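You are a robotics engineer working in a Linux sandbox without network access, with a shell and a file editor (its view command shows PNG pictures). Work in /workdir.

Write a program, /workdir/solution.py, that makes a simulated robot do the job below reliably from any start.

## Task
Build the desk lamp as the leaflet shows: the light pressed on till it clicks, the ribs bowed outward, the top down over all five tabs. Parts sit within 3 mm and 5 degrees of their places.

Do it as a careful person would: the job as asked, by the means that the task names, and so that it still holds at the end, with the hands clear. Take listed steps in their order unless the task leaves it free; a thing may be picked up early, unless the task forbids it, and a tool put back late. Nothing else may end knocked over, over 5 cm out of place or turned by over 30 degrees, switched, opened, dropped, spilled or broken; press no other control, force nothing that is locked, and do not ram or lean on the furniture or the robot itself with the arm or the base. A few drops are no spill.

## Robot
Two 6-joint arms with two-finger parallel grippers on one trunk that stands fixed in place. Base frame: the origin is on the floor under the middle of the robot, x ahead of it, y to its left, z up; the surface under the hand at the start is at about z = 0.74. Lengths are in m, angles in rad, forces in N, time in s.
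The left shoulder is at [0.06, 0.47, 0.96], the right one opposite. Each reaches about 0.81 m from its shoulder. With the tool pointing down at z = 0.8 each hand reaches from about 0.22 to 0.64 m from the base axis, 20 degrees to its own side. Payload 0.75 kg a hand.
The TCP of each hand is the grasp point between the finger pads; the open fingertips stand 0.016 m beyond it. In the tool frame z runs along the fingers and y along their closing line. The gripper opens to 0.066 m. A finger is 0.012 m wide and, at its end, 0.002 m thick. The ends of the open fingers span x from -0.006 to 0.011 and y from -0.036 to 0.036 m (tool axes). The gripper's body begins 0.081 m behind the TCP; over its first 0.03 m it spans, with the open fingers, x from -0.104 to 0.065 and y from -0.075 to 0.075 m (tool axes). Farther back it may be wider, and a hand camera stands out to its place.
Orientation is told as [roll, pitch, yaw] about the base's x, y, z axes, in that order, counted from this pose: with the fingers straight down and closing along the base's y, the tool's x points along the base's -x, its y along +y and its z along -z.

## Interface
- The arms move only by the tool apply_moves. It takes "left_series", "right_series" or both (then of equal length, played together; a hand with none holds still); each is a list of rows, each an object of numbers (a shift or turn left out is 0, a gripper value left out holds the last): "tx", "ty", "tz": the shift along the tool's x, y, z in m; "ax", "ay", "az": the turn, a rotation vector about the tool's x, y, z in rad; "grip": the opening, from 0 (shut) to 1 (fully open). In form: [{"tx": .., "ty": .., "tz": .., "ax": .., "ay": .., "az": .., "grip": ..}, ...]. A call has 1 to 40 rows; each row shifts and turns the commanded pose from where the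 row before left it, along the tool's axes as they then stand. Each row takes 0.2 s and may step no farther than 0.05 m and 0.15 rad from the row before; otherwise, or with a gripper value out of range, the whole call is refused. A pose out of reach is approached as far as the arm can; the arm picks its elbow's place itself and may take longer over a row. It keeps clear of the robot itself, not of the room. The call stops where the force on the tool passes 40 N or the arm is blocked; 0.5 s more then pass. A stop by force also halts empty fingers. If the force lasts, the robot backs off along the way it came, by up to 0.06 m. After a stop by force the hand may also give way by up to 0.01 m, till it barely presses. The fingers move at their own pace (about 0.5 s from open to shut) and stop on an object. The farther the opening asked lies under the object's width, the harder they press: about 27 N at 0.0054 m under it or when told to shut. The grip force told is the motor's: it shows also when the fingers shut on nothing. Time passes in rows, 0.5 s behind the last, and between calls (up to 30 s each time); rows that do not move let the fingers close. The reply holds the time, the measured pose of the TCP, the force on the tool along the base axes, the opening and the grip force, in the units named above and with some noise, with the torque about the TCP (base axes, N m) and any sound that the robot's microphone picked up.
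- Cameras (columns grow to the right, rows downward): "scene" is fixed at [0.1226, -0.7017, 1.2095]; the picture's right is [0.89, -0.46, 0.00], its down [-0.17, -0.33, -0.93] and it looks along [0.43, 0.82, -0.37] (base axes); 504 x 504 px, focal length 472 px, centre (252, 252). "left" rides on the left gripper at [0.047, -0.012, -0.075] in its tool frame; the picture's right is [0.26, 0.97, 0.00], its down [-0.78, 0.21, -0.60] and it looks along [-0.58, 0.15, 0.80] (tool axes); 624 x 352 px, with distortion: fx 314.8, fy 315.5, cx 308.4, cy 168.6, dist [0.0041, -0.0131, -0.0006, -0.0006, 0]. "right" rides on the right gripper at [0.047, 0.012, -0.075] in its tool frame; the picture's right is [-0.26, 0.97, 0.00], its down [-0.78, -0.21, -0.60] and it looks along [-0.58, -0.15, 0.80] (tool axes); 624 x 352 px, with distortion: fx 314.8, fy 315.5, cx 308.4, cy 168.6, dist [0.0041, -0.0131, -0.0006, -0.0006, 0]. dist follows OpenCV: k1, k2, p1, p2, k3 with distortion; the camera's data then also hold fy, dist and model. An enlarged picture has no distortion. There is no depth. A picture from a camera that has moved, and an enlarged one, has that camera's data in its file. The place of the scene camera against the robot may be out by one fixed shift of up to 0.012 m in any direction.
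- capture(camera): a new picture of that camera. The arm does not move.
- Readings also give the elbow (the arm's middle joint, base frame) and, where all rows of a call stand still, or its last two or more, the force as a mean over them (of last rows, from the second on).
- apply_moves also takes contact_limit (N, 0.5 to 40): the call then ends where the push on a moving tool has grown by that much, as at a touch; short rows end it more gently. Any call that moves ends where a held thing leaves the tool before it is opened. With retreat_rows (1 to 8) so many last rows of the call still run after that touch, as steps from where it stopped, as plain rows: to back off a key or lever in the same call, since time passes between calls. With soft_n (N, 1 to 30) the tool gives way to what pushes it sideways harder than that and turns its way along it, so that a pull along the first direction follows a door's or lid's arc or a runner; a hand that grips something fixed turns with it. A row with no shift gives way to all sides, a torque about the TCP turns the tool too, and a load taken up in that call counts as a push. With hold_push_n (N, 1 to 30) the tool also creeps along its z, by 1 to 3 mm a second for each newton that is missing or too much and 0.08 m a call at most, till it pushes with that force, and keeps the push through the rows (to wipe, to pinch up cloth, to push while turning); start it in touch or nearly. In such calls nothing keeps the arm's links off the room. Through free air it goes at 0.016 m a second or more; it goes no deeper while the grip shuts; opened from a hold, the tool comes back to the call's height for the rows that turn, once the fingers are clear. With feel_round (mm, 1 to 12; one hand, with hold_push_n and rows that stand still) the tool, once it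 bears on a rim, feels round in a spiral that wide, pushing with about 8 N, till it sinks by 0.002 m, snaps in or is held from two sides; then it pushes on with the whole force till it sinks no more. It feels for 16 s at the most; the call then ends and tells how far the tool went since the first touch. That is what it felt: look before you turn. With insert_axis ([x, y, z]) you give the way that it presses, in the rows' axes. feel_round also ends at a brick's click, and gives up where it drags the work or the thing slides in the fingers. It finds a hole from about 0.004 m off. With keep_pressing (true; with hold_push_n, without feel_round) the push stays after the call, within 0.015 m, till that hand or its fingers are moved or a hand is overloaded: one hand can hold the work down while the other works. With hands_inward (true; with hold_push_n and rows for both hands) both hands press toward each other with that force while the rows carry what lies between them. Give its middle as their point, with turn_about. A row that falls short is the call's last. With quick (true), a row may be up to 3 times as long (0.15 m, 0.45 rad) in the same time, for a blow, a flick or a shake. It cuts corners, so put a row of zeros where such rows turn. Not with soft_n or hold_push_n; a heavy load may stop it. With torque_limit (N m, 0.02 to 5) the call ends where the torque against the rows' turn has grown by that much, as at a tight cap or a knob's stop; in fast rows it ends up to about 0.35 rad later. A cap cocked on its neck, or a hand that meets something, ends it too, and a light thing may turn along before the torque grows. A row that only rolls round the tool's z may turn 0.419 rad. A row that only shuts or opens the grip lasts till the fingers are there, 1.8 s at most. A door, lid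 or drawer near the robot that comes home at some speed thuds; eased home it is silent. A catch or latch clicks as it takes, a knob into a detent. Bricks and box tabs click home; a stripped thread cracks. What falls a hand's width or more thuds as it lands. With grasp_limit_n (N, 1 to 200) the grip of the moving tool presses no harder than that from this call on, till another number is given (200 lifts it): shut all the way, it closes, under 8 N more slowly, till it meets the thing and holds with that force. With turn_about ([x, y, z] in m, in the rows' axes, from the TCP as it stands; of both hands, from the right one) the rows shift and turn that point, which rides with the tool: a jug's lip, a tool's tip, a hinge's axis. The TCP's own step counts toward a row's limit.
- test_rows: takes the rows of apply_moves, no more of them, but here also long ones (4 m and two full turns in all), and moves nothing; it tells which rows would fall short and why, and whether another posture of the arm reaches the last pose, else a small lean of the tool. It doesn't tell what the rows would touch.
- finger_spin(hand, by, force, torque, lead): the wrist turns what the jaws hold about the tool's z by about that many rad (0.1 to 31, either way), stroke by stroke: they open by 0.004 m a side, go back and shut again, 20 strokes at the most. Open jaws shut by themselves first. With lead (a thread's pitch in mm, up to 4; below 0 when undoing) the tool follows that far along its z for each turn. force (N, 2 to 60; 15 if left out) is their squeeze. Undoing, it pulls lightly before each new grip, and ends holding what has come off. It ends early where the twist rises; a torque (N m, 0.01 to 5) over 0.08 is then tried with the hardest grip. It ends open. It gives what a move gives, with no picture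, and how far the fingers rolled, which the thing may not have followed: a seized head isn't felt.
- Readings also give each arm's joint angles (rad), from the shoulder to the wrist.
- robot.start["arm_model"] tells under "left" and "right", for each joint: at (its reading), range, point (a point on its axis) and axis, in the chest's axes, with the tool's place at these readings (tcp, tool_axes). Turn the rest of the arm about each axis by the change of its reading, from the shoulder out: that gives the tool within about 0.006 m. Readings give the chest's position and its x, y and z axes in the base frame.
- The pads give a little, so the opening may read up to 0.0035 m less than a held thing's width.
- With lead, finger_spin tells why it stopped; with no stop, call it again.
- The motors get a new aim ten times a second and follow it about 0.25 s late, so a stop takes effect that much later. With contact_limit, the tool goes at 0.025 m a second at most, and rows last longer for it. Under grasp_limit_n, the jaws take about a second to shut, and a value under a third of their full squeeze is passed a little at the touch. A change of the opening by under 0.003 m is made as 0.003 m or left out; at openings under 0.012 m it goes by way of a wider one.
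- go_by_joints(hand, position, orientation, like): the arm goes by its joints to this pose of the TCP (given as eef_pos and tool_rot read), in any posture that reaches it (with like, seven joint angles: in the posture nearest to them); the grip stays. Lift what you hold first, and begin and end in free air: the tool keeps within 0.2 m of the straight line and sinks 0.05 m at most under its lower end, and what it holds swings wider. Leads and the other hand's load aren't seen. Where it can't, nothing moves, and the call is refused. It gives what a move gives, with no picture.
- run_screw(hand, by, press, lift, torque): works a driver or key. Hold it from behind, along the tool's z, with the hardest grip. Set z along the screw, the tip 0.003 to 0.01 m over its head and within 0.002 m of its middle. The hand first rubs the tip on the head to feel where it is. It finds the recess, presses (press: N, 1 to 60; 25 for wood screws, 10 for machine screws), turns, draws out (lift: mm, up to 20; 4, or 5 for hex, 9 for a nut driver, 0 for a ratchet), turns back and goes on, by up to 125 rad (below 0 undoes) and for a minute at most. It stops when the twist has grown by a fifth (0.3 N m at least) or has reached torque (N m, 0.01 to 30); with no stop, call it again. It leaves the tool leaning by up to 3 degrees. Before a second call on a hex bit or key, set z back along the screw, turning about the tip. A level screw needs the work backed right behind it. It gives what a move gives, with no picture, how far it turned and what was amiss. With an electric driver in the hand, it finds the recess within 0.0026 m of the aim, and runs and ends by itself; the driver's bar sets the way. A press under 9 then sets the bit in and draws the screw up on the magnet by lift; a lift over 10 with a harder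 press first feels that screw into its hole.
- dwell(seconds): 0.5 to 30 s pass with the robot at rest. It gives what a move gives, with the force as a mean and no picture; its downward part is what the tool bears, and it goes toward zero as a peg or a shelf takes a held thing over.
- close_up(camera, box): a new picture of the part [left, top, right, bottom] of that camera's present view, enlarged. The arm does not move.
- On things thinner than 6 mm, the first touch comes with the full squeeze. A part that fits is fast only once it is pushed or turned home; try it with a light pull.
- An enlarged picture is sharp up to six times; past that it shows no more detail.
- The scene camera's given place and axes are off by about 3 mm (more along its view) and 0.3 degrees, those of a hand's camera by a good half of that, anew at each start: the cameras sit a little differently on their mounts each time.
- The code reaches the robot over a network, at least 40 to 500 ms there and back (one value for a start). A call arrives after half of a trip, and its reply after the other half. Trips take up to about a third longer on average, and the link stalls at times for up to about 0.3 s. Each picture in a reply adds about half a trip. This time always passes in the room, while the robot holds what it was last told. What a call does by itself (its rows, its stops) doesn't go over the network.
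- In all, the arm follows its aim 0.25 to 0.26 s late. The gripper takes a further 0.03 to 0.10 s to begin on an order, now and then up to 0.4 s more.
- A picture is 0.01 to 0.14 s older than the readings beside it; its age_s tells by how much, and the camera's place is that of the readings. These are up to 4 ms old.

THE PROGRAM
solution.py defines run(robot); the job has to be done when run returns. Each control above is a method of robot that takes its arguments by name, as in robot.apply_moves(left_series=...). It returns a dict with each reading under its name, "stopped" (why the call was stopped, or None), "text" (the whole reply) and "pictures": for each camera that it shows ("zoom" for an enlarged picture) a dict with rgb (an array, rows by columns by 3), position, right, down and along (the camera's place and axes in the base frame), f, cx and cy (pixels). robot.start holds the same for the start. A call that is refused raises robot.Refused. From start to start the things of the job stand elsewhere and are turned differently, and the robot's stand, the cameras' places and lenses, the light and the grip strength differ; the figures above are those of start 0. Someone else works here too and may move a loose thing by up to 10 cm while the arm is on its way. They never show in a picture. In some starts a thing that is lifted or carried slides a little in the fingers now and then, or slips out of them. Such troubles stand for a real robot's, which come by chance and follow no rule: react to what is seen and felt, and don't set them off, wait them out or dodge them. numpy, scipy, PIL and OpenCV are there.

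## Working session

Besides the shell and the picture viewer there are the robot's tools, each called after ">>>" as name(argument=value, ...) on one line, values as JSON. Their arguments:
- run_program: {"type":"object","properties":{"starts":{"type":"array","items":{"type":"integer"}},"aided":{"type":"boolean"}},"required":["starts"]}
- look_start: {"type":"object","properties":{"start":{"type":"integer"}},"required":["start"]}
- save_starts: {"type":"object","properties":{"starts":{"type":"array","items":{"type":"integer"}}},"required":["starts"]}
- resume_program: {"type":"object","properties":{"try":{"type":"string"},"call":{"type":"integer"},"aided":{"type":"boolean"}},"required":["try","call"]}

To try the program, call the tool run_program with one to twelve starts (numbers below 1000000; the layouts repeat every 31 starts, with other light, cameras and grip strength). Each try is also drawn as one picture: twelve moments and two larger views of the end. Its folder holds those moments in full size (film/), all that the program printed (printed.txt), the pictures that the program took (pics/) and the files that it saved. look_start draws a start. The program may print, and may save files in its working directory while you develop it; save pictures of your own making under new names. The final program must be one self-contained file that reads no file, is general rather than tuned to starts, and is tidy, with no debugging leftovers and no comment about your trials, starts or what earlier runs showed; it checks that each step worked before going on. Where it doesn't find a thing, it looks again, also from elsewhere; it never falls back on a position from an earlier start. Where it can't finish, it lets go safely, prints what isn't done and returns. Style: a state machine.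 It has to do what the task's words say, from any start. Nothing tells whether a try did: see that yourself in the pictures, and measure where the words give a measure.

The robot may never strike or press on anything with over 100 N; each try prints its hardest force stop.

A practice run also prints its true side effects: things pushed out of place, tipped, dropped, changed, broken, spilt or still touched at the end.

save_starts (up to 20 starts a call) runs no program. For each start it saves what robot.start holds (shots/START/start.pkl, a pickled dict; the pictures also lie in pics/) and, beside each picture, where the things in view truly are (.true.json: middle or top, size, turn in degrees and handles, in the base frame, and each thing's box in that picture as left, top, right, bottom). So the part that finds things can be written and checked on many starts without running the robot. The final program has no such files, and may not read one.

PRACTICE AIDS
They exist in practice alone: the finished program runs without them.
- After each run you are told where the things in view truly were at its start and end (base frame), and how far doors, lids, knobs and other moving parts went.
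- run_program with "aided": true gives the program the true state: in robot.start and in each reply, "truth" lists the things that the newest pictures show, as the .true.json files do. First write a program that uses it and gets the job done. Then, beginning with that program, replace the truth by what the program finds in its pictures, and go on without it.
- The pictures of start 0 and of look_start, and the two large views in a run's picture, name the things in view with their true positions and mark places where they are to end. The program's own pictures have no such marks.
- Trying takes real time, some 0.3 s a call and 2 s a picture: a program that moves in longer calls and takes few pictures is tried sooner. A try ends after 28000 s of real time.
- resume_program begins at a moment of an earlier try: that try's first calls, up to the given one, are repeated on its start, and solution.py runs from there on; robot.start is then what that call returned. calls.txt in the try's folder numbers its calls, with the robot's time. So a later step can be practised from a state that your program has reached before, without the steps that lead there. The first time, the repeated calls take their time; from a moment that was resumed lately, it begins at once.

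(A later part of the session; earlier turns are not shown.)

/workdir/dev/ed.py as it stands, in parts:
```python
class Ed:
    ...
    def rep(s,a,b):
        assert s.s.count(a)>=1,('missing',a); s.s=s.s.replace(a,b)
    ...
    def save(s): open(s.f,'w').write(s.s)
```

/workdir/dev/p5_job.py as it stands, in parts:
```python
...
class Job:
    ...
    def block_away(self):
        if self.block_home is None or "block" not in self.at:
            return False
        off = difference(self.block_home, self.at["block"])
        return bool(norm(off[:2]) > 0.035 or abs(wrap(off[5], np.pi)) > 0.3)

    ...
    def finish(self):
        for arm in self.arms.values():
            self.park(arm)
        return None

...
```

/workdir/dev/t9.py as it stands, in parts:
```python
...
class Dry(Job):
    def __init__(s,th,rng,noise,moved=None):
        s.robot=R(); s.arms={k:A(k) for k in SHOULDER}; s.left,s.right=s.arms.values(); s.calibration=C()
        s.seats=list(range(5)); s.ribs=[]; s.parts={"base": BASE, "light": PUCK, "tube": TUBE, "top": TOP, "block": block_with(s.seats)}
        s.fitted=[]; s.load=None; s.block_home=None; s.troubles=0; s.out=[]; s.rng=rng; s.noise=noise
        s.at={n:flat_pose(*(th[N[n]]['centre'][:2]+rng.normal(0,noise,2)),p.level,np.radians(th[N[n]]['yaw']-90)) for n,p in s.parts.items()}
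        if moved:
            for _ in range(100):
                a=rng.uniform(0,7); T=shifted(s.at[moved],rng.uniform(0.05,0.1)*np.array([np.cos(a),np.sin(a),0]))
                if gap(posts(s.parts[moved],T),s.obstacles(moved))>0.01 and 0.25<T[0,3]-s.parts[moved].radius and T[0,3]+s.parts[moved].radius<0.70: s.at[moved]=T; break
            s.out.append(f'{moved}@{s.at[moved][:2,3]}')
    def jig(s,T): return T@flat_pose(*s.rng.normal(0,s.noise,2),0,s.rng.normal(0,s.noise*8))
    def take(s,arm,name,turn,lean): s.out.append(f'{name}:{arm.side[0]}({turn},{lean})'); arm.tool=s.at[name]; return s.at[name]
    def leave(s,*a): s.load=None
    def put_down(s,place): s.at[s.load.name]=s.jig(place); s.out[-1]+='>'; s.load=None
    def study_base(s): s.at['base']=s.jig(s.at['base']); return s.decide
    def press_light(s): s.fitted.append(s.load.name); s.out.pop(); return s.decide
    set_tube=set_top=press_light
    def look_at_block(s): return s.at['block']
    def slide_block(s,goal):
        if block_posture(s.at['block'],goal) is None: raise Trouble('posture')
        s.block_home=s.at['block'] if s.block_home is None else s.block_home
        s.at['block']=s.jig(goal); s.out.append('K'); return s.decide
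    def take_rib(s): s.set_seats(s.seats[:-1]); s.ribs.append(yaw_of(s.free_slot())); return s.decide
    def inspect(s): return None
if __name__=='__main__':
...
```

```bash
cd /workdir/dev; sed -n 1,340p p5_job.py
```

```text
from p4_plan import *  # DBG


# ---------------------------------------------------------------- the job

ON_TABLE = np.array([10 * MM, 10 * MM, 1.5 * MM, 0.005, 0.005, 0.1])     # how far a fit may stray from its guess
IN_HAND = np.array([3 * MM, 3 * MM, 4 * MM, 0.01, 0.01, 0.03])
ANYHOW = np.array([0.03, 0.03, 0.03, 0.1, 0.1, 0.1])
NOTHING = np.zeros((0, 4))
CRUISE = 0.985
PARK = {"left": pose(tool_axes(0.0), (0.33, 0.52, 1.03)), "right": pose(tool_axes(0.0), (0.31, -0.45, 1.03))}
SURVEY = (("right", 0.29, -0.33, 0.0), ("right", 0.28, -0.18, 0.0), ("left", 0.28, 0.12, -0.35),
          ("left", 0.26, 0.15, 0.05), ("left", 0.27, 0.35, 0.0), ("left", 0.30, 0.55, 0.0))
SURVEY_SHIFTS = ((0.0, 0.0, 0.0), (0.04, 0.04, 0.25), (-0.03, 0.02, -0.25))
STATIONS = {"left": ((0, -0.3, 0.3), (0.8, -0.1, 0.3), (-0.8, -0.1, 0.3), (0, 0.3, 0.38)),      # turn, lean, distance
            "right": ((0, -0.1, 0.33), (0.6, 0.3, 0.36), (-0.6, 0.2, 0.33), (0, 0.5, 0.5))}
ALL_ROUND = ((0, -0.3, 0.28), (1.3, -0.2, 0.28), (2.5, -0.2, 0.28), (-1.3, -0.2, 0.28), (-2.5, -0.2, 0.28))
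LEAST_MATCH = {"base": 0.5, "top": 0.62, "light": 0.6, "tube": 0.3, "block": 0.42}
RIM = {"light": 9 * MM, "tube": 20 * MM, "rib": RIB_TAB, "top": 12 * MM}      # how far over its seat a part bears if it misses
TAPS = [0.6 * MM * np.sqrt(k) * np.array([np.sin(2.4 * k), np.cos(2.4 * k)]) for k in range(14)]
MOST_TROUBLES, MOST_STEPS = 12, 120


class Job:
    """The state machine. Each state does one step, checks it and names the next; a step that does
    not work out leads to recover, after which decide goes on from how things then stand."""

    def __init__(self, robot):
        self.robot = robot
        self.calibration = Calibration({side: camera_mount(robot.start, side) for side in SHOULDER})
        self.arms = {side: Arm(robot, side, self.calibration) for side in SHOULDER}
        self.left, self.right = self.arms["left"], self.arms["right"]
        self.seats = list(range(5))       # the block's seats that still hold a rib
        self.ribs = []                    # the ribs in the base, as their directions from its middle
        self.parts = {"base": BASE, "light": PUCK, "tube": TUBE, "top": TOP, "block": block_with(self.seats)}
        self.at = {}                      # where the parts are that stand on the table by themselves
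        self.fitted = []                  # the round parts that are on the lamp
        self.load = None                  # what a hand carries
        self.block_home = None
        self.troubles = 0

    def run(self, state):
        steps = 0
        while state is not None:
            self.robot.checkpoint(self, state.__name__)  # DBG
            if state.__name__ == self.robot.cfg.get("stop"): return  # DBG
            steps += 1
            if state != self.give_up and (self.troubles > MOST_TROUBLES or steps > MOST_STEPS):
                state = self.give_up
            try:
                state = state()
            except (Trouble, self.robot.Refused) as trouble:
                print(f"{state.__name__}: {trouble}")
                self.robot.note("!! TROUBLE", state.__name__, trouble)  # DBG
                self.troubles += 1
                state = None if state == self.give_up else self.recover
        print("Not done: " + ", ".join(self.undone()) if self.undone() else "The lamp is built.")

    def undone(self):
        steps = [f"the {name} is not on the lamp" for name in ("light", "tube", "top") if name not in self.fitted]
        steps += [f"{5 - len(self.ribs)} of the ribs are not in the base"] * (len(self.ribs) < 5)
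        return steps + ["the block is not back in its place"] * self.block_away()

    # ------------------------------------------------------------ what stands where

    def slot(self, direction):
        """The base's slot that lies nearest to this direction from its middle."""
        return slot_pose(self.at["base"], round((direction - yaw_of(self.at["base"])) / FIFTH))

    def free_slot(self):
        return self.slot(self.ribs[-1] + FIFTH if self.ribs else 0.0)

    def block_away(self):
        if self.block_home is None or "block" not in self.at:
            return False
        off = difference(self.block_home, self.at["block"])
        return bool(norm(off[:2]) > 0.035 or abs(wrap(off[5], np.pi)) > 0.3)

    def obstacles(self, *but):
        rows = [posts(self.parts[name], T) for name, T in self.at.items() if name not in but]
        if self.fitted and "base" in self.at and "base" not in but:
            height = RIB_TOP + 0.01 if self.ribs else self.parts[self.fitted[-1]].height
            rows.append([(*self.at["base"][:2, 3], 0.078 if self.ribs else 0.03, BASE.level + height)])
        return np.vstack(rows + [NOTHING])

    def bodies(self, *but):
        """Convex bodies of the things that may hide an edge."""
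        bodies = [carry(T, self.parts[name].hull) for name, T in self.at.items() if name in ("light", "tube") and name not in but]
        bodies += [carry(self.seat_of(name), self.parts[name].hull) for name in self.fitted if name not in but]
        ribs = [self.slot(direction) for direction in self.ribs if "ribs" not in but]
        if "block" in self.at and "block" not in but:
            ribs += [self.at["block"] @ RIB_SEATS[k] for k in self.seats]
        return bodies + [carry(T, RIB_CORNERS) for T in ribs]

    def seat_of(self, name):
        return shifted(self.at["base"], UP * (RIB_BODY + 6 * MM if name == "top" else 0.0))

    def place_for_block(self, obstacles):
        goal = block_goal(self.at["block"], self.seats, obstacles)
        if goal is None:
            raise Trouble("there is no place for the block within the left hand's reach")
        return goal

    def lane(self):
        """The room that the block needs on its way to the left hand."""
        return swept(self.parts["block"], self.at["block"], self.place_for_block(NOTHING))

    def set_seats(self, seats):
        self.seats, self.parts["block"] = seats, block_with(seats)

    # ------------------------------------------------------------ getting about

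    def travel(self, arm, T, flip=False):
        """Brings the empty hand to T, over everything on the table."""
        if arm.target[2, 3] < CRUISE - 0.02:
            arm.go(raised(arm.side, arm.target, CRUISE))
        q = backward(arm.shoulder, T)
        arm.swing(self.calibration.joints(arm.side, raised(arm.side, T, CRUISE), flipped(q) if flip else q))
        if T[2, 3] < CRUISE:
            arm.go(T)

    def park(self, arm):
        if norm(arm.target[:3, 3] - PARK[arm.side][:3, 3]) > 0.03:
            self.travel(arm, PARK[arm.side])

    def bring(self, place):
        """Carries the load to a pose, just over what stands on the way."""
        load, obstacles = self.load, self.obstacles()
        arm, first, last = load.arm, load.arm.target, place @ inverse(load.held)
        for level in np.arange(min(first[2, 3], last[2, 3]), 1.05, 0.01):
            stops = [raised(arm.side, first, level), raised(arm.side, last, level), last]
            if all(clearance(T, arm.width, obstacles, 1.0) > 0.012 and apart(carry(T @ load.held, load.hull), obstacles) > 0.012
                   for T in [stops[0]] + between(*stops[:2], 0.015, 0.2)):
                break
        self.robot.note("  bring at", level)  # DBG
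        arm.anchor()
        arm.move(*(B for A, B in zip([first] + stops, stops) if norm(difference(A, B)) > 1e-4))
        load.check()

    def station(self, arm, point, turn, lean, distance):
        """A pose from which the camera sees the point between the fingers; None if the arm has none."""
        mount = self.calibration.mounts[arm.side]
        for more, farther in product(np.arange(0, 1.1, 0.1), (0.0, 0.03, 0.06, 0.1)):
            R = tool_axes(bearing(arm.side, point) + turn, lean + more)
            sight = (distance + farther) * mount[:3, :3] @ unit(np.array([0, -0.15, 1]))
            T = pose(R, point - R @ (sight + mount[:3, 3]))
            if reaches(arm.side, T) and T[2, 3] > 0.935 and 0.2 < T[0, 3] < 0.6:
                return T
        return None

    def view_from_above(self, arm, point, turn, lean, distance):
        """Goes to where the camera sees the point, turned as nearly as may be that far from the arm's own direction."""
        for angle in (turn, 0.7 * turn, 0.35 * turn, 0.0, 0.5, -0.5):
            T = self.station(arm, point, angle, lean, distance)
            if T is not None:
                self.park(self.right if arm is self.left else self.left)
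                return self.travel(arm, T)
        raise Trouble(f"the {arm.side} camera cannot get a view of its work")

    # ------------------------------------------------------------ looking

    def sight_base(self, arm, stations, least):
        """Looks at the base from these stations and lets the calibration learn from it."""
        for station in stations:
            near = self.at["base"]
            if self.station(arm, near[:3, 3], *station) is None:
                continue
            self.view_from_above(arm, near[:3, 3], *station)
            slack = 0.03 if self.calibration.looks(arm.side) > 1 else 0.07
            view = arm.look(near[:3, 3], BASE.radius + slack)
            T, match = spot(view, BASE, near[:2, 3], (slack, slack))
            if match < 0.35:
                raise Trouble("the base is not where it was")
            T, share, count = fit(view, BASE.edges, T, ANYHOW, 6 * MM, self.bodies())
            if share > 0.6 and count > 100:
                self.at["base"] = self.calibration.learn(arm.side, view.q, inverse(view.pose) @ T)
            self.robot.note("  sight", arm.side, match, share, count, "d", (T[:3, 3] - near[:3, 3]) / MM, "tilt", tilt_of(T) / DEG, "rise", self.calibration.rise)  # DBG
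        if self.calibration.looks(arm.side, here=True) < least:
            raise Trouble(f"the {arm.side} camera did not see the base well enough")

    def find(self, part, views, last=None, level=None):
        """The best match for a part in these views, apart from where other parts stand. Where there
        is no good one, a hand looks again, at the part's last place and at the likeliest ones."""
        def matches(pictures):
            for view in pictures:
                view.pose = self.calibration.camera(view.side, view.q)
                T, match = spot(view, part, level=level)
                if T is not None and gap(posts(part, T), self.obstacles()) > -0.02:
                    yield match, T

        def closer_looks(places):
            for point in places:
                arm = self.left if point[1] > -0.05 else self.right
                if self.station(arm, point, 0, -0.2, 0.4) is not None:
                    self.view_from_above(arm, point, 0, -0.2, 0.4)
                    yield arm.look()

        ranked = sorted(matches(views), key=lambda found: -found[0])
        places = [T[:3, 3] for T in [last] + [T for _, T in ranked[:2]] if T is not None]
        for match, T in chain(ranked[:1], matches(closer_looks(places))):
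            self.robot.note("  spotted", part.name, match, T[:3, 3] / MM)  # DBG
            if match > LEAST_MATCH[part.name]:
                return T
        raise Trouble(f"the {part.name} is not to be seen")

    def find_base(self, views, last):
        """Finds the base, and has both cameras learn from it if they have not yet."""
        T = self.find(BASE, [view for view in views if view.side == "left"], last)
        if last is None or norm(T[:3, 3] - last[:3, 3]) > 0.02:
            self.calibration.base_moved()
        self.at["base"] = last if self.calibration.looks("left", here=True) else T
        if self.calibration.looks("left") > 2:
            self.sight_base(self.left, STATIONS["left"][:2], 1)
        else:
            self.sight_base(self.left, STATIONS["left"], 2)
        if not self.calibration.looks("right"):
            self.sight_base(self.right, STATIONS["right"], 1)

    def find_lamp(self, views, last):
        """Finds the base by its tube, once the ribs hide much of it."""
        T = self.find(TUBE, views, last, BASE.level)
        self.view_from_above(self.left, T[:3, 3] + 0.03 * UP, 0, -0.3, 0.3)
        view = self.left.look(T[:3, 3] + 0.03 * UP, 0.1)
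        T, match = spot(view, TUBE, T[:2, 3], (0.03, 0.03), BASE.level)
        if match < LEAST_MATCH["tube"]:
            raise Trouble("the lamp is not where it was")
        self.at["base"] = flat_pose(*T[:3, 3], yaw_of(last))
        T, share, count = fit(view, BASE.edges, self.at["base"], ON_TABLE, 4 * MM, self.bodies())
        self.robot.note("  lamp", match, share, count, difference(last, T) * 1000)  # DBG
        moved = norm(T[:2, 3] - last[:2, 3]) > (4 * MM if share > 0.5 else 10 * MM)
        self.at["base"] = flat_pose(*T[:2, 3], BASE.level, yaw_of(T)) if moved else last

    def check_table(self, arm):
        """Makes sure that no part in view has left its place."""
        view = arm.look()
        for name, T in self.at.items():
            if (view.classes(carry(T, ring(14) + self.parts[name].middle * (name != "block"))) == MAT).mean() > 0.7:
                raise Trouble(f"the {name} is not where it was")

    def measure(self, arm, name, slack=0.0):
        """Measures a standing part from where the arm is; slack is how far off it may be."""
        part, before = self.parts[name], self.at[name]
        view = arm.look(carry(before, part.middle), np.hypot(part.radius, part.height / 3) + 0.006 + slack)
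        spotted, match = spot(view, part, before[:2, 3], (slack + 0.015,) * 2, before[2, 3])
        guesses = [before] + [spotted] * int(match > LEAST_MATCH[name] - 0.1)
        edges = clear_of_ribs(part.edges, carry(inverse(before), view.pose[:3, 3]), self.seats if name == "block" else ())
        fits = [fit(view, edges, T, ON_TABLE, 5 * MM, self.bodies(name)) for T in guesses]
        T, share, count = max(fits, key=lambda result: result[2])
        self.robot.note("  measure", name, match, np.array([f[1] for f in fits]), count, "d", (T[:3, 3] - before[:3, 3]) / MM, "tilt", tilt_of(T) / DEG)  # DBG
        if count < 30 or share < (0.2 if len(guesses) > 1 else 0.5):
            if len(guesses) == 1:
                raise Trouble(f"the {name} is not where it was")
            T = spotted
        yaw = yaw_of(before) + (wrap(yaw_of(T) - yaw_of(before), part.period) if part.period else 0)
        self.at[name] = flat_pose(*T[:2, 3], before[2, 3], yaw)
        return flat_pose(*T[:3, 3], yaw)

    def measure_rib(self, guess, spread, reach):
        """Measures a rib that stands in the block, from close above it, where it shows against the mat."""
        view = self.left.look(carry(guess, (0.006, 0, 0.06)), 0.065)
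        behind = self.bodies("block") + [carry(self.at["base"], BASE.hull)]
        T, share, count = fit(view, RIB_EDGES[RIB_EDGES[:, 2] > MM], guess, spread, reach, behind)
        seen = view.classes(carry(guess, RIB_FACE))
        self.robot.note("  rib", share, count, difference(guess, T)[:3] / MM, difference(guess, T)[3:] / DEG, seen)  # DBG
        if share > 0.4 and count > 15:
            return T
        if not (view.classes(carry(guess, RIB_TAB_TOP)) == PLYWOOD).any():
            raise Trouble("the rib is not where it was")
        return guess

    def sight_seat(self, seat):
        """Measures the load, which may have slid in the fingers, and its seat, which it hangs just over."""
        load, arm, base = self.load, self.left, self.at["base"]
        if load.name == "rib":
            view = arm.look(carry(seat, (-0.018, 0, 0)), 0.06)
        else:
            view = arm.look(carry(load.pose, self.parts[load.name].middle), 0.08)
        if load.name != "top" and seat is not load.origin:
            spread = np.array([5 * MM, 5 * MM, 2 * MM, 0.01, 0.01, 0.03])
            seen, share, count = fit(view, BASE.edges, base, spread, 3 * MM, self.bodies() + [carry(load.pose, load.hull)])
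            self.robot.note("  base here", share, count, difference(base, seen) * 1000)  # DBG
            if share < 0.4:
                raise Trouble("the base is not where it was")
            if share > 0.6 and count > 30:
                seat = seen @ inverse(base) @ seat
        if load.name == "rib":
            return self.sight_rib(view, seat)
        T, share, count = fit(view, self.parts[load.name].edges, load.pose, IN_HAND, 6 * MM)
        self.robot.note("  held", share, count, difference(load.pose, T) * 1000)  # DBG
        if share > 0.4:
            load.held = inverse(arm.tool) @ T
        return seat

    def sight_rib(self, view, slot):
        """Measures the carried rib, which may have swung in the fingers, and the slot beside its tab."""
        load, arm = self.load, self.left
        spread = np.array([3 * MM, 3 * MM, 1.0 * MM, 0.01, 0.02, 0.01])

        def measured(picture, guess, reach):
            rows = rib_silhouette(carry(inverse(guess), picture.pose[:3, 3]), BLONDNESS)
            return fit(picture, rows[rows[:, 2] < 0.1], guess, spread, reach)

        T, share, count = measured(view, load.pose, 3 * MM)
        self.robot.note("  held", share, count, difference(load.pose @ pose(None, -RIB_TAB * UP), T @ pose(None, -RIB_TAB * UP)) * 1000)  # DBG
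        if share < 0.6:
            swung = [arm.tool @ pose(rot_y(pitch)) @ inverse(arm.tool) @ load.pose for pitch in np.arange(-0.4, 0.41, 0.04)]
            T, share, count = max((measured(view, guess, 3 * MM) for guess in swung), key=lambda result: result[2])
            self.robot.note("  swung", share, count, difference(load.pose, T) * 1000)  # DBG
        view = arm.look(carry(T, (0.008, 0.002, -0.004)), 0.0)
        T, share, count = measured(view, T, 1.2 * MM)
        self.robot.note("  held", share, count, difference(load.pose @ pose(None, -RIB_TAB * UP), T @ pose(None, -RIB_TAB * UP)) * 1000)  # DBG
        if share > 0.5:
            load.held = inverse(arm.tool) @ T
        spread = np.array([2 * MM, 2 * MM, 0.1 * MM, 0.001, 0.001, 0.01])
        seen, share, count = fit(view, SLOT_EDGES, slot, spread, 2.5 * MM, [carry(T, piece) for piece in RIB_PIECES])
        self.robot.note("  slot", share, count, difference(slot, seen) * 1000)  # DBG
        return seen if share > 0.5 else slot

    # ------------------------------------------------------------ taking and leaving

    def take(self, arm, name, turn, lean, by=None):
        """Grips a round part, or the base by the part that stands in its middle."""
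        handle = self.parts[by or name]
        self.view_from_above(arm, carry(self.at[name], self.parts[name].middle), turn, max(lean - 0.3, -0.2), 0.27)
        self.check_table(arm)
        grasp = pinch(arm.side, handle, self.measure(arm, name, 0.025), turn, lean)
        near = backed(grasp, TABLE + handle.height - handle.level - PINCH[handle.name][1] + 0.012)
        self.travel(arm, backed(near, 0.04))
        arm.move(near, opening=opening_for(handle))
        arm.settle(near, 1.5 * MM, 2)
        grasp = pinch(arm.side, handle, self.measure(arm, name), turn, lean)
        arm.move(grasp, speed=0.06)
        self.robot.note("  at grasp", difference(grasp, arm.tool)[:3] / MM, difference(grasp, arm.tool)[3:] / DEG)  # DBG
        width = arm.grip(0.0, 12 if handle is TUBE else 200)
        self.robot.note("  gripped", name, width / MM, arm.reply[arm.side + "_gripper_force"])  # DBG
        if abs(width + MM - PINCH[handle.name][0]) > 4 * MM:
            raise Trouble(f"the fingers missed the {name}")
        T = self.measure(arm, name)
        self.robot.note("  in hand", name, (inverse(arm.tool) @ T)[:3, 3] / MM)  # DBG
        return T
```

```bash
cd /workdir/dev; sed -n 340,700p p5_job.py; cat harness.py; cat cfg.py; cat ed.py; cat ../solution.py
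```

```text
        return T

    def lift(self, arm, name, turn, lean):
        self.load = Load(arm, name, self.take(arm, name, turn, lean), self.parts[name].hull)
        del self.at[name]

    def leave(self, arm, wider=0.022):
        """Lets go and draws the hand back."""
        self.load = None
        arm.relax()
        arm.grip(arm.width + wider)
        arm.move(backed(arm.target, 0.09), speed=0.09)
        arm.anchor()
        arm.grip(Arm.OPENING)

    def put_down(self, place):
        """Stands the carried round part on the table."""
        load = self.load
        self.bring(shifted(place, 0.008 * UP))
        load.arm.move(shifted(place, -0.003 * UP) @ inverse(load.held), speed=0.03)
        self.at[load.name] = place
        self.leave(load.arm)

    def shift(self, name, keep_out, later, insist=True):
        """Moves a loose part to a free place where the left hand can take it from above."""
        def plan(obstacles):
            return plan_shift(self.parts[name], self.at[name], obstacles, np.vstack([obstacles, keep_out]), later)

        chosen = plan(self.obstacles(name))
        if chosen is None:
            return self.make_way(name, plan) if insist else None
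        side, place, grasp = chosen
        self.robot.note("  shift", name, side, place[:3, 3] / MM, grasp)  # DBG
        self.lift(self.arms[side], name, *grasp)
        self.put_down(place)
        return self.decide

    def make_way(self, name, plan):
        """Moves the thing that keeps the hands from a part; plan tells what can be done among given obstacles."""
        around = np.array([(*self.at[name][:2, 3], self.parts[name].radius + 0.13, CRUISE)])
        for other in ("tube", "top", "light"):
            if other != name and other in self.at and plan(self.obstacles(name, other)):
                if self.shift(other, around, self.obstacles(other), insist=False):
                    return self.decide
        block = self.at["block"]
        for back in (0.05, 0.1, 0.15):
            goal = shifted(block, -back * block[:3, 1] * np.sign(block[1, 1]))
            if block_posture(block, goal) and plan(np.vstack([self.obstacles(name, "block"), posts(self.parts["block"], goal)])):
                self.look_at_block()
                return self.slide_block(goal)
        raise Trouble(f"the hands cannot get at the {name}")

    def slide_block(self, goal):
        arm, posture = self.right, block_posture(self.at["block"], goal)
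        if posture is None:
            raise Trouble("the right arm cannot slide the block")
        if self.block_home is None:
            self.block_home = self.at["block"]
        lean, flip = posture
        self.robot.note("  posture", lean, flip)  # DBG
        self.travel(arm, backed(block_grasp(self.at["block"], lean), 0.09), flip)

        def approach():
            for back in (0.065, 0.045, 0.03, 0.018, 0.0):
                yield backed(block_grasp(self.measure(arm, "block") if back > 0.02 else self.at["block"], lean), back)

        arm.creep(approach())
        if abs(arm.grip(0.0, 200) - 0.059) > 4 * MM:
            raise Trouble("the fingers missed the block")
        held = inverse(arm.tool) @ self.at["block"]
        arm.move(goal @ inverse(held), speed=0.07)
        T = arm.tool @ held
        self.robot.note("  slid block", difference(goal, T)[:3] / MM, difference(goal, T)[3:] / DEG, arm.width / MM)  # DBG
        self.at["block"] = flat_pose(*T[:2, 3], goal[2, 3], yaw_of(T))
        self.leave(arm)
        self.measure(arm, "block")
        return self.decide

    def look_at_block(self):
        self.view_from_above(self.right, self.at["block"][:3, 3] + 0.03 * UP, 0, -0.2, 0.36)
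        self.check_table(self.right)
        self.measure(self.right, "block", 0.03)

    # ------------------------------------------------------------ putting a part on the lamp

    def seat_for_load(self):
        """The load's pose on the lamp; a round part is turned as suits the wrist."""
        if self.load.name == "rib":
            return self.free_slot()
        seat = self.seat_of(self.load.name)
        turn = yaw_of(pose(tool_axes(bearing("left", seat[:3, 3]))) @ self.load.held) - yaw_of(seat)
        return seat @ flat_pose(0, 0, 0, round(turn / FIFTH) * FIFTH if self.load.name == "top" else turn)

    def aims(self, seat):
        """Hangs the load just over its seat, again and again, and yields the place that it is aimed at."""
        load, arm, rim = self.load, self.left, RIM[self.load.name]
        aim, aside = seat, (0.008, -0.005) if load.name == "rib" else (0.0, 0.0)
        self.bring(seat @ flat_pose(aside[0], 0, rim + 0.022))
        for x, y in TAPS:
            arm.move(aim @ flat_pose(0, aside[1], rim + 0.011) @ inverse(load.held), speed=0.05)
            load.check()
            aim = self.sight_seat(seat) @ flat_pose(x, y, 0)
            over = shifted(aim, (rim + 0.006) * UP) @ inverse(load.held)
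            arm.move(over, speed=0.05)
            arm.settle(over, 1.0 * MM, 2)
            yield aim
            arm.move(over, speed=0.05)
        raise Trouble(f"the {load.name} would not go into its place")

    def sink(self, aim, height):
        """Lowers the load toward this height over its aim; returns the height at which it stays."""
        self.left.glide(shifted(aim, height * UP) @ inverse(self.load.held), speed=0.025)
        self.load.check()
        off = difference(aim, self.load.pose)
        self.robot.note("  sink", height / MM, off[:3] / MM, off[3:] / DEG, self.left.force)  # DBG
        return off[2]

    def enters(self, aim):
        """Whether the load, lowered gently, sinks past the rim of its seat."""
        rim = RIM[self.load.name]
        height = self.sink(aim, rim - 5 * MM)
        if height > rim + MM and self.load.name == "rib":
            self.load.held = self.load.held @ pose(None, (rim - 2 * MM - height) * UP)
        return height < rim and self.sink(aim, rim - 9 * MM) < rim - 5.5 * MM

    def stand_rib(self, slot):
        """Stands the carried rib in a slot, lets go and makes sure that it stays."""
        slot = next(aim for aim in self.aims(slot) if self.enters(aim) and self.sink(aim, -3 * MM) < 10 * MM
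                    and norm(difference(aim, self.load.pose)[:2]) < 6 * MM)
        self.leave(self.left, 0.013)
        view = self.left.look(carry(slot, (0.006, 0, 0.06)), 0.065)
        rows = rib_silhouette(carry(inverse(slot), view.pose[:3, 3]), BLONDNESS)
        T, share, count = fit(view, rows[rows[:, 2] > MM], slot, np.array([2 * MM, 2 * MM, 3 * MM, 0.04, 0.04, 0.02]), 4 * MM)
        self.robot.note("  stands", share, count, difference(slot, T)[:3] / MM, difference(slot, T)[3:] / DEG)  # DBG
        if share < 0.45:
            raise Trouble("the rib does not stand in its slot")

    # ------------------------------------------------------------ states

    def survey(self):
        """Looks the table over, each time from other places, and finds the parts that are not on the lamp."""
        views, (dx, dy, turn) = [], SURVEY_SHIFTS[self.troubles % len(SURVEY_SHIFTS)]
        for side, x, y, yaw in SURVEY:
            self.park(self.right if side == "left" else self.left)
            self.travel(self.arms[side], pose(tool_axes(yaw + turn, -0.25), (x + dx, y + dy, 1.08)))
            views.append(self.arms[side].look())
        last, self.at = self.at, {}
        try:
            if "top" in self.fitted:
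                self.at["base"] = last["base"]
            else:
                (self.find_lamp if self.ribs else self.find_base)(views, last.get("base"))
            for name in ("block", "light", "tube", "top"):
                if name not in self.fitted:
                    self.at[name] = self.find(self.parts[name], views, last.get(name))
        finally:
            self.at = {**last, **self.at}
        return self.decide

    def decide(self):
        base = self.at["base"]
        if not self.ribs:
            well_placed = slots_in_reach(base) if self.fitted else \
                slots_in_reach(base, 0.015) and gap(posts(BASE, base), self.lane()) > 0.015
            if not well_placed:
                return self.place_base
            if self.calibration.looks("left", here=True) < 3:
                return self.study_base
        if "light" not in self.fitted or "tube" not in self.fitted:
            return self.take_part
        if self.seats:
            return self.take_rib if ribs_in_reach(self.at["block"], self.seats) else self.fetch_block
        if len(self.ribs) < 5:
            return self.give_up
        if "top" not in self.fitted:
            return self.take_part
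        return self.return_block if self.block_away() else self.finish

    def place_base(self):
        """Clears the way and slides the base to where the left hand reaches all its slots."""
        arm, start, lane = self.left, self.at["base"], self.lane()
        loose, handle = [name for name in ("tube", "light", "top") if name in self.at], (["base"] + self.fitted)[-1]
        site = base_goal(start, lane, posts(self.parts["block"], self.at["block"]),
                         [posts(self.parts[name], self.at[name]) for name in loose])
        if site is None:
            raise Trouble("there is no room for the base")
        way, lamp = swept(BASE, start, site), np.array([(*site[:2, 3], 0.078, BASE.level + RIB_TOP)])
        for name in loose:
            if gap(way, posts(self.parts[name], self.at[name])) < 0.015:
                return self.shift(name, np.vstack([way, lane]) if name == "top" else way,
                                  np.vstack([self.obstacles(name, "base"), lamp if name == "top" else posts(BASE, site)]))
        plan = partial(choose_pinch, "left", self.parts[handle], [start] + between(start, site, 0.05))
        grasp = plan(self.obstacles("base"))
        if grasp is None:
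            return self.make_way("base", plan)
        start = self.take(arm, "base", *grasp, by=handle)
        held = inverse(arm.tool) @ start
        self.calibration.base_moved()
        arm.move(shifted(site, -0.003 * UP) @ inverse(held), speed=0.06)
        self.robot.note("  slid", difference(site, arm.tool @ held)[:3] / MM, arm.width / MM)  # DBG
        self.at["base"] = flat_pose(*(arm.tool @ held)[:2, 3], BASE.level, yaw_of(site))
        self.leave(arm)
        return self.study_base

    def study_base(self):
        self.sight_base(self.left, ALL_ROUND, 2)
        return self.decide

    def take_part(self):
        """Takes the next round part from straight above, having first moved it if that cannot be done."""
        name = next(name for name in ("light", "tube", "top") if name not in self.fitted)
        grasp = choose_pinch("left", self.parts[name], [self.at[name]], self.obstacles(name), (0.0,))
        if grasp is None:
            return self.shift(name, NOTHING, self.obstacles(name))
        self.lift(self.left, name, *grasp)
        return self.press_light if name == "light" else self.set_round

    def press_light(self):
        arm = self.left
        for aim in self.aims(self.seat_for_load()):
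            self.sink(aim, RIM["light"] - 6 * MM)
            rest = arm.aim(arm.q)
            for force in (8, 12, 16, 20, 23):
                arm.send([rest + arm.give(-force * UP, aim[:3, 3])] * 3)
                self.robot.note("  push", force, difference(aim, self.load.pose)[:3] / MM, arm.force)  # DBG
                if "snap" in arm.reply["text"] or "click" in arm.reply["text"]:
                    self.fitted.append("light")
                    self.leave(arm)
                    return self.decide
                self.load.check()

    def set_round(self):
        """Lowers the tube over the light, or the top over the tabs."""
        name = self.load.name
        for aim in self.aims(self.seat_for_load()):
            if self.enters(aim) and (self.sink(aim, -3.5 * MM) < 2.5 * MM or self.sink(aim, -8 * MM) < 4 * MM):
                self.leave(self.left)
                self.check_seated(name)
                return self.decide

    def check_seated(self, name):
        part, seat = self.parts[name], self.seat_of(name)
        self.view_from_above(self.left, carry(seat, part.middle), 0.0, -0.3, 0.22)
        view = self.left.look(carry(seat, part.middle), 0.08)
        T, share, count = fit(view, part.edges, seat, np.array([3 * MM, 3 * MM, 0.01, 0.01, 0.01, 0.03]), 6 * MM)
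        off = difference(seat, T)
        self.robot.note("  seated", name, share, count, off[:3] / MM, tilt_of(T) / DEG)  # DBG
        if share < 0.35 or norm(off[:2]) > 5 * MM or off[2] > 5 * MM:
            raise Trouble(f"the {name} does not sit in its place")
        self.fitted.append(name)

    def fetch_block(self):
        """Slides the block to where the left hand reaches its ribs."""
        lane = self.lane()
        if gap(lane, posts(TOP, self.at["top"])) < 0.015:
            return self.shift("top", lane, self.obstacles("top", "block"))
        self.look_at_block()
        return self.slide_block(self.place_for_block(self.obstacles("block")))

    def return_block(self):
        """Slides the block back to its place, or as near to it as the right arm can."""
        self.look_at_block()
        block, home = self.at["block"], self.block_home
        home = home @ flat_pose(0, 0, 0, round((yaw_of(block) - yaw_of(home)) / np.pi) * np.pi)
        for short, turn in product((0.0, 0.015), (0.0, 0.15, -0.15)):
            goal = shifted(home, short * unit(block[:3, 3] - home[:3, 3])) @ flat_pose(0, 0, 0, turn)
            if block_posture(block, goal) and gap(swept(self.parts["block"], block, goal), self.obstacles("block")) > -0.005:
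                return self.slide_block(goal)
        return self.finish

    def take_rib(self):
        arm, seat = self.left, RIB_SEATS[self.seats[-1]]
        middle = carry(self.at["block"], (0, 0.6 * seat[1, 3], 0.04))
        self.view_from_above(arm, middle, wrap(yaw_of(self.at["block"]) + np.pi - bearing("left", middle)), -0.2, 0.3)
        rib = self.measure(arm, "block", 0.02) @ seat
        near = backed(rib @ RIB_GRASP, 0.082)
        self.travel(arm, backed(near, 0.03))
        arm.move(near, opening=0.022)
        arm.settle(near, 1.5 * MM, 2)
        rib = self.measure_rib(rib, np.array([4 * MM, 4 * MM, 1.5 * MM, 0.02, 0.01, 0.02]), 5 * MM)
        arm.move(rib @ RIB_GRASP, speed=0.06)
        arm.settle(rib @ RIB_GRASP, 1.0 * MM, 2)
        rib = self.measure_rib(rib, np.array([2 * MM, 2 * MM, 1.5 * MM, 0.02, 0.01, 0.02]), 3 * MM)
        x, _, z, _, pitch, _ = difference(RIB_GRASP, inverse(rib) @ arm.tool)
        self.robot.note("  before", difference(RIB_GRASP, inverse(rib) @ arm.tool) * 1000)  # DBG
        if not 1.5 * MM < arm.grip(0.0, 200) < 6 * MM:
            raise Trouble("the fingers missed the rib")
        self.load = Load(arm, "rib", arm.tool @ inverse(RIB_GRASP @ motion([x, 0, z, 0, pitch, 0])), RIB_CORNERS)
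        arm.move(shifted(arm.target, 0.03 * UP), speed=0.03)
        self.load.check()
        self.set_seats(self.seats[:-1])
        return self.set_rib

    def set_rib(self):
        slot = self.free_slot()
        self.stand_rib(slot)
        self.ribs.append(yaw_of(slot))
        return self.decide

    def finish(self):
        for arm in self.arms.values():
            self.park(arm)
        return None

    def free_hands(self):
        """Puts what is carried back where it came from, opens the hands and lifts them clear."""
        load = self.load
        if load and load.slipped():
            self.load = None
        elif load and load.name == "rib":
            self.stand_rib(load.origin)
            self.set_seats(self.seats + [len(self.seats)])
        elif load:
            self.put_down(load.origin)
        for arm in self.arms.values():
            if arm.target[2, 3] < CRUISE - 0.02:
                arm.relax()
                arm.grip(arm.width + 0.018)
                arm.glide(backed(arm.target, 0.04), speed=0.1)
                arm.go(raised(arm.side, arm.target, CRUISE))
            arm.grip(Arm.OPENING)

    def recover(self):
        self.free_hands()
        return self.survey

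    def give_up(self):
        self.free_hands()
        return None
"""Development-only wrapper: notes, overlays, logs and checkpoints."""
import pickle, io, os, time, traceback, numpy as np, cv2
class Dev:
    def __init__(s,robot):
        s._r=robot; s.start=robot.start; s.Refused=robot.Refused; s.log=[]; s.n=0; s.view=None; s.views=[]; s.t=robot.start.get('time_s',0)
        s.f=open('notes.txt','w'); os.makedirs('ov',exist_ok=True); s.truth=robot.start.get('truth'); s.t0=time.time(); s.tag=''
    def note(s,*a):
        def fm(x):
            if isinstance(x,np.ndarray): return '['+' '.join('%.1f'%v if abs(x).max()>=1.5 else '%.3f'%v if abs(x).max()<1.5 and len(x)<4 and False else '%.2f'%v for v in x.ravel())+']'
            if isinstance(x,(float,np.floating)): return '%.3f'%x if abs(x)<2 else '%.1f'%x
            return str(x)
        print('%d|%.0f'%(s.n,s.t),*[fm(x) for x in a],file=s.f,flush=True)
    def flush(s):
        if s.view is not None:
            import dbg
            im=dbg.overlay(s.view); cv2.imwrite('ov/%04d.jpg'%s.view.n,im[...,::-1],[1,92]); s.view=None
    def keep(s,view,data):
        s.flush(); view.n=s.n; s.view=view
        np.save('ov/%04d.npy'%s.n,data['rgb'])
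        s.views.append(dict({k:v for k,v in data.items() if k!='rgb'},n=s.n,pose=view.pose,q=view.q,side=view.side,truth=s.truth,tag=s.tag,mat=(data['rgb'][0,0]+4.0)/view.colour[0,0]-4))
    def true(s,name):
        return [t for t in (s.truth or []) if t['name']==name]
    def __getattr__(s,name):
        if name.startswith('__'): raise AttributeError(name)
        f=getattr(s._r,name)
        def call(**k):
            s.n+=1
            try: r=f(**k)
            except s.Refused as e: s.note('REFUSED',name,e); raise
            s.t=r.get('time_s',s.t)
            if r.get('truth') is not None and r.get('pictures'): s.truth=r['truth']
            s.log.append((s.n,name,k,{a:b for a,b in r.items() if a!='pictures'},s.tag))
            extra=[l for l in r.get('text','').split('\n') if l and not l.startswith(('left_','right_','time_s','chest','left joints','right joints','The left joints','The right joints')) and 'joints allow a turn' not in l and not l.startswith(('stops so far','stopped in'))] if name not in('capture','close_up') else []
            if extra or r.get('stopped'): s.note('  >>',r.get('stopped'),'|',' / '.join(extra)[:400])
            return r
        return call
    def checkpoint(s,job,name):
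        s.tag=name; s.note('==',name,'real %.0f'%(time.time()-s.t0))
        p=pickle.Pickler(open('ck_%04d_%s.pkl'%(s.n,name),'wb')); p.persistent_id=lambda o:'robot' if o is s else None
        p.dump((job,name,s.n))
    def restore(s,file):
        u=pickle.Unpickler(open(file,'rb')); u.persistent_load=lambda i:s
        job,name,s.n=u.load()
        import p2_vision as V
        job.parts={"base": V.BASE, "light": V.PUCK, "tube": V.TUBE, "top": V.TOP, "block": V.block_with(job.seats)}
        return job,name
    def save(s):
        s.flush(); pickle.dump((s.log,s.views),open('log.pkl','wb'))
def main(robot,Job):
    import json
    cfg=json.load(open('/workdir/dev/cfg.json')); dev=Dev(robot); dev.cfg=cfg
    try:
        if robot.start['time_s']>1:
            best=None
            for f in cfg['resume'].values():
                job,name=dev.restore(f)
                d=sum(np.linalg.norm(np.subtract(a.reply[k+'_eef_pos'],robot.start[k+'_eef_pos'])) for k,a in job.arms.items())
                if best is None or d<best[0]: best=d,f
            job,name=dev.restore(best[1]); dev.note('resumed',best,os.getcwd())
            if cfg.get('x'):
                import importlib; importlib.import_module(cfg['x']).experiment(job)
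            else: job.run(getattr(job,cfg.get('state') or name))
        else:
            job=Job(dev); job.run(job.survey)
    except SystemExit: pass
    except Exception as e: traceback.print_exc(file=dev.f); print("CRASH",repr(e))
    finally: dev.save()
def views(run):
    from p2_vision import View
    log,vs=pickle.load(open(f'/workdir/runs/{run}/log.pkl','rb')); return log,{v['n']:dict(v,run=run) for v in vs}
def view(d):
    from p2_vision import View
    v=View(dict(d,rgb=np.load(f"/workdir/runs/{d['run']}/ov/{d['n']:04d}.npy")),d['pose'],d['mat']); v.q=d['q']; v.side=d['side']; return v
#!/usr/bin/env python3
"""cfg.py key=value ... ; resume=run:state picks the last checkpoint of that state"""
import sys,json,glob
c={'resume':{}}
for a in sys.argv[1:]:
    k,v=a.split('=',1)
    if k=='resume':
        for item in v.split(','):
            run,state,*i=item.split(':'); f=sorted(glob.glob(f'/workdir/runs/{run}/ck_*_{state}.pkl'))[int(i[0]) if i else -1]
            c['resume'][run.split('start')[1].split('_')[0]]=f; print(run,'call',int(f.split('ck_')[1][:4]))
    else:
        try: c[k]=json.loads(v)
        except: c[k]=v
json.dump(c,open('/workdir/dev/cfg.json','w'))
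class Ed:
    def __init__(s,f): s.f=f; s.s=open(f).read()
    def rep(s,a,b):
        assert s.s.count(a)>=1,('missing',a); s.s=s.s.replace(a,b)
    def cut(s,a,b,new):
        assert s.s.count(a)==1,('count',s.s.count(a),a)
        i=s.s.index(a); j=s.s.index(b,i) if b else len(s.s); s.s=s.s[:i]+new+s.s[j:]
    def save(s): open(s.f,'w').write(s.s)
import sys; sys.path.insert(0,'/workdir/dev')
import harness, p5_job
def run(robot): harness.main(robot,p5_job.Job)
```

```bash
cd /workdir/dev; python3 - <<'E'
from ed import Ed
e=Ed('t9.py')
e.rep("def take(s,arm,name,turn,lean):","def take(s,arm,name,turn,lean,by=None):")
e.rep("set_tube=set_top=press_light","set_round=press_light")
e.rep("def inspect(s): return None","def finish(s):\n        if s.block_away(): s.out.append('BLOCK AWAY')\n        return None")
e.save()
E
time python3 t9.py 0.003
```

```text
0 base:l(0,0.0) light:l(0,0.3)> tube:l(0,0.5)> K top:l(-0.9,0.3)> K 0.7
1 top:l(0,0.0)> base:l(0,0.3) K light:r(0,0.5)> K K 4.5
2 base:l(0,0.0) tube:l(0,0.3)> K K 0.7
3 light:l(-0.45,0.0)> base:l(0,0.0) tube:l(0,0.5)> K top:l(-0.3,0.3)> K 1.2
4 light:l(1.7,0.0)> base:l(-0.3,0.3) K K 1.4
5 base:l(0,0.3) K K 0.6
6 base:l(-0.6,0.5) K K 0.8
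7 light:l(0,0.3)> top:l(-0.3,0.0)> base:l(0,0.3) K K 1.3
8 tube:l(0,0.0)> light:l(0.45,0.3)> base:l(0,0.3) K K 1.4
9 tube:l(0,0.0)> base:l(-0.3,0.5) K K 0.8
10 top:l(0,0.0)> base:l(-0.3,0.5) tube:l(0,0.3)> K K 0.5
11 base:l(-0.3,0.0) K K 0.3
12 light:l(1.7,0.0)> base:l(0,0.0) tube:l(0,0.3)> K top:l(-0.45,0.3)> K 0.6
13 light:l(0,0.3)> base:l(0,0.3) tube:l(0,0.3)> K K 1.1
14 tube:l(-0.3,0.0)> base:l(0,0.0) light:l(-0.3,0.3)> K K 1.0
15 tube:l(0,0.0)> base:l(0,0.0) light:l(0,0.5)> K K 0.9
16 base:l(0,0.0) light:l(-0.45,0.3)> K K 1.5
19 base:l(0,0.3) light:l(0,0.5)> tube:l(0,0.3)> K K 0.7
20 top:l(0,0.0)> base:l(-0.3,0.5) K K 0.8
21 tube:l(0,0.0)> base:l(0,0.3) top:l(0,0.0)> K K 0.9
22 light:l(-0.6,0.0)> base:l(0,0.0) tube:l(0,0.65)> K K 0.9
23 light:l(0,0.0)> base:l(0,0.3) K K 0.7
24 top:l(0,0.0)> base:l(0,0.0) light:l(0,0.3)> tube:l(0.3,0.8)> K K 1.4
25 base:l(0,0.0) light:l(-0.45,0.65)> K K 0.6
26 base:l(0,0.3) light:l(0,0.5)> tube:l(0,0.65)> K K 1.0
27 base:l(0,0.0) light:l(-0.3,0.3)> tube:l(0,0.3)> K K 0.7
29 base:l(0,0.0) light:l(0.3,0.5)> light:l(0.45,0.3)> K K 1.4
30 K K 0.3
real	0m30.386s
user	0m30.199s
sys	0m0.132s
```

```bash
cd /workdir/dev; (for m in base top; do echo == $m; python3 t9.py 0.003 $m 1 | grep -E "FAIL|LOOP|AWAY"; done) > /tmp/a.txt & (for m in tube light; do echo == $m; python3 t9.py 0.003 $m 1 | grep -E "FAIL|LOOP|AWAY"; done) > /tmp/b.txt; wait; cat /tmp/a.txt /tmp/b.txt
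```

```text
== base
== top
== tube
== light
```

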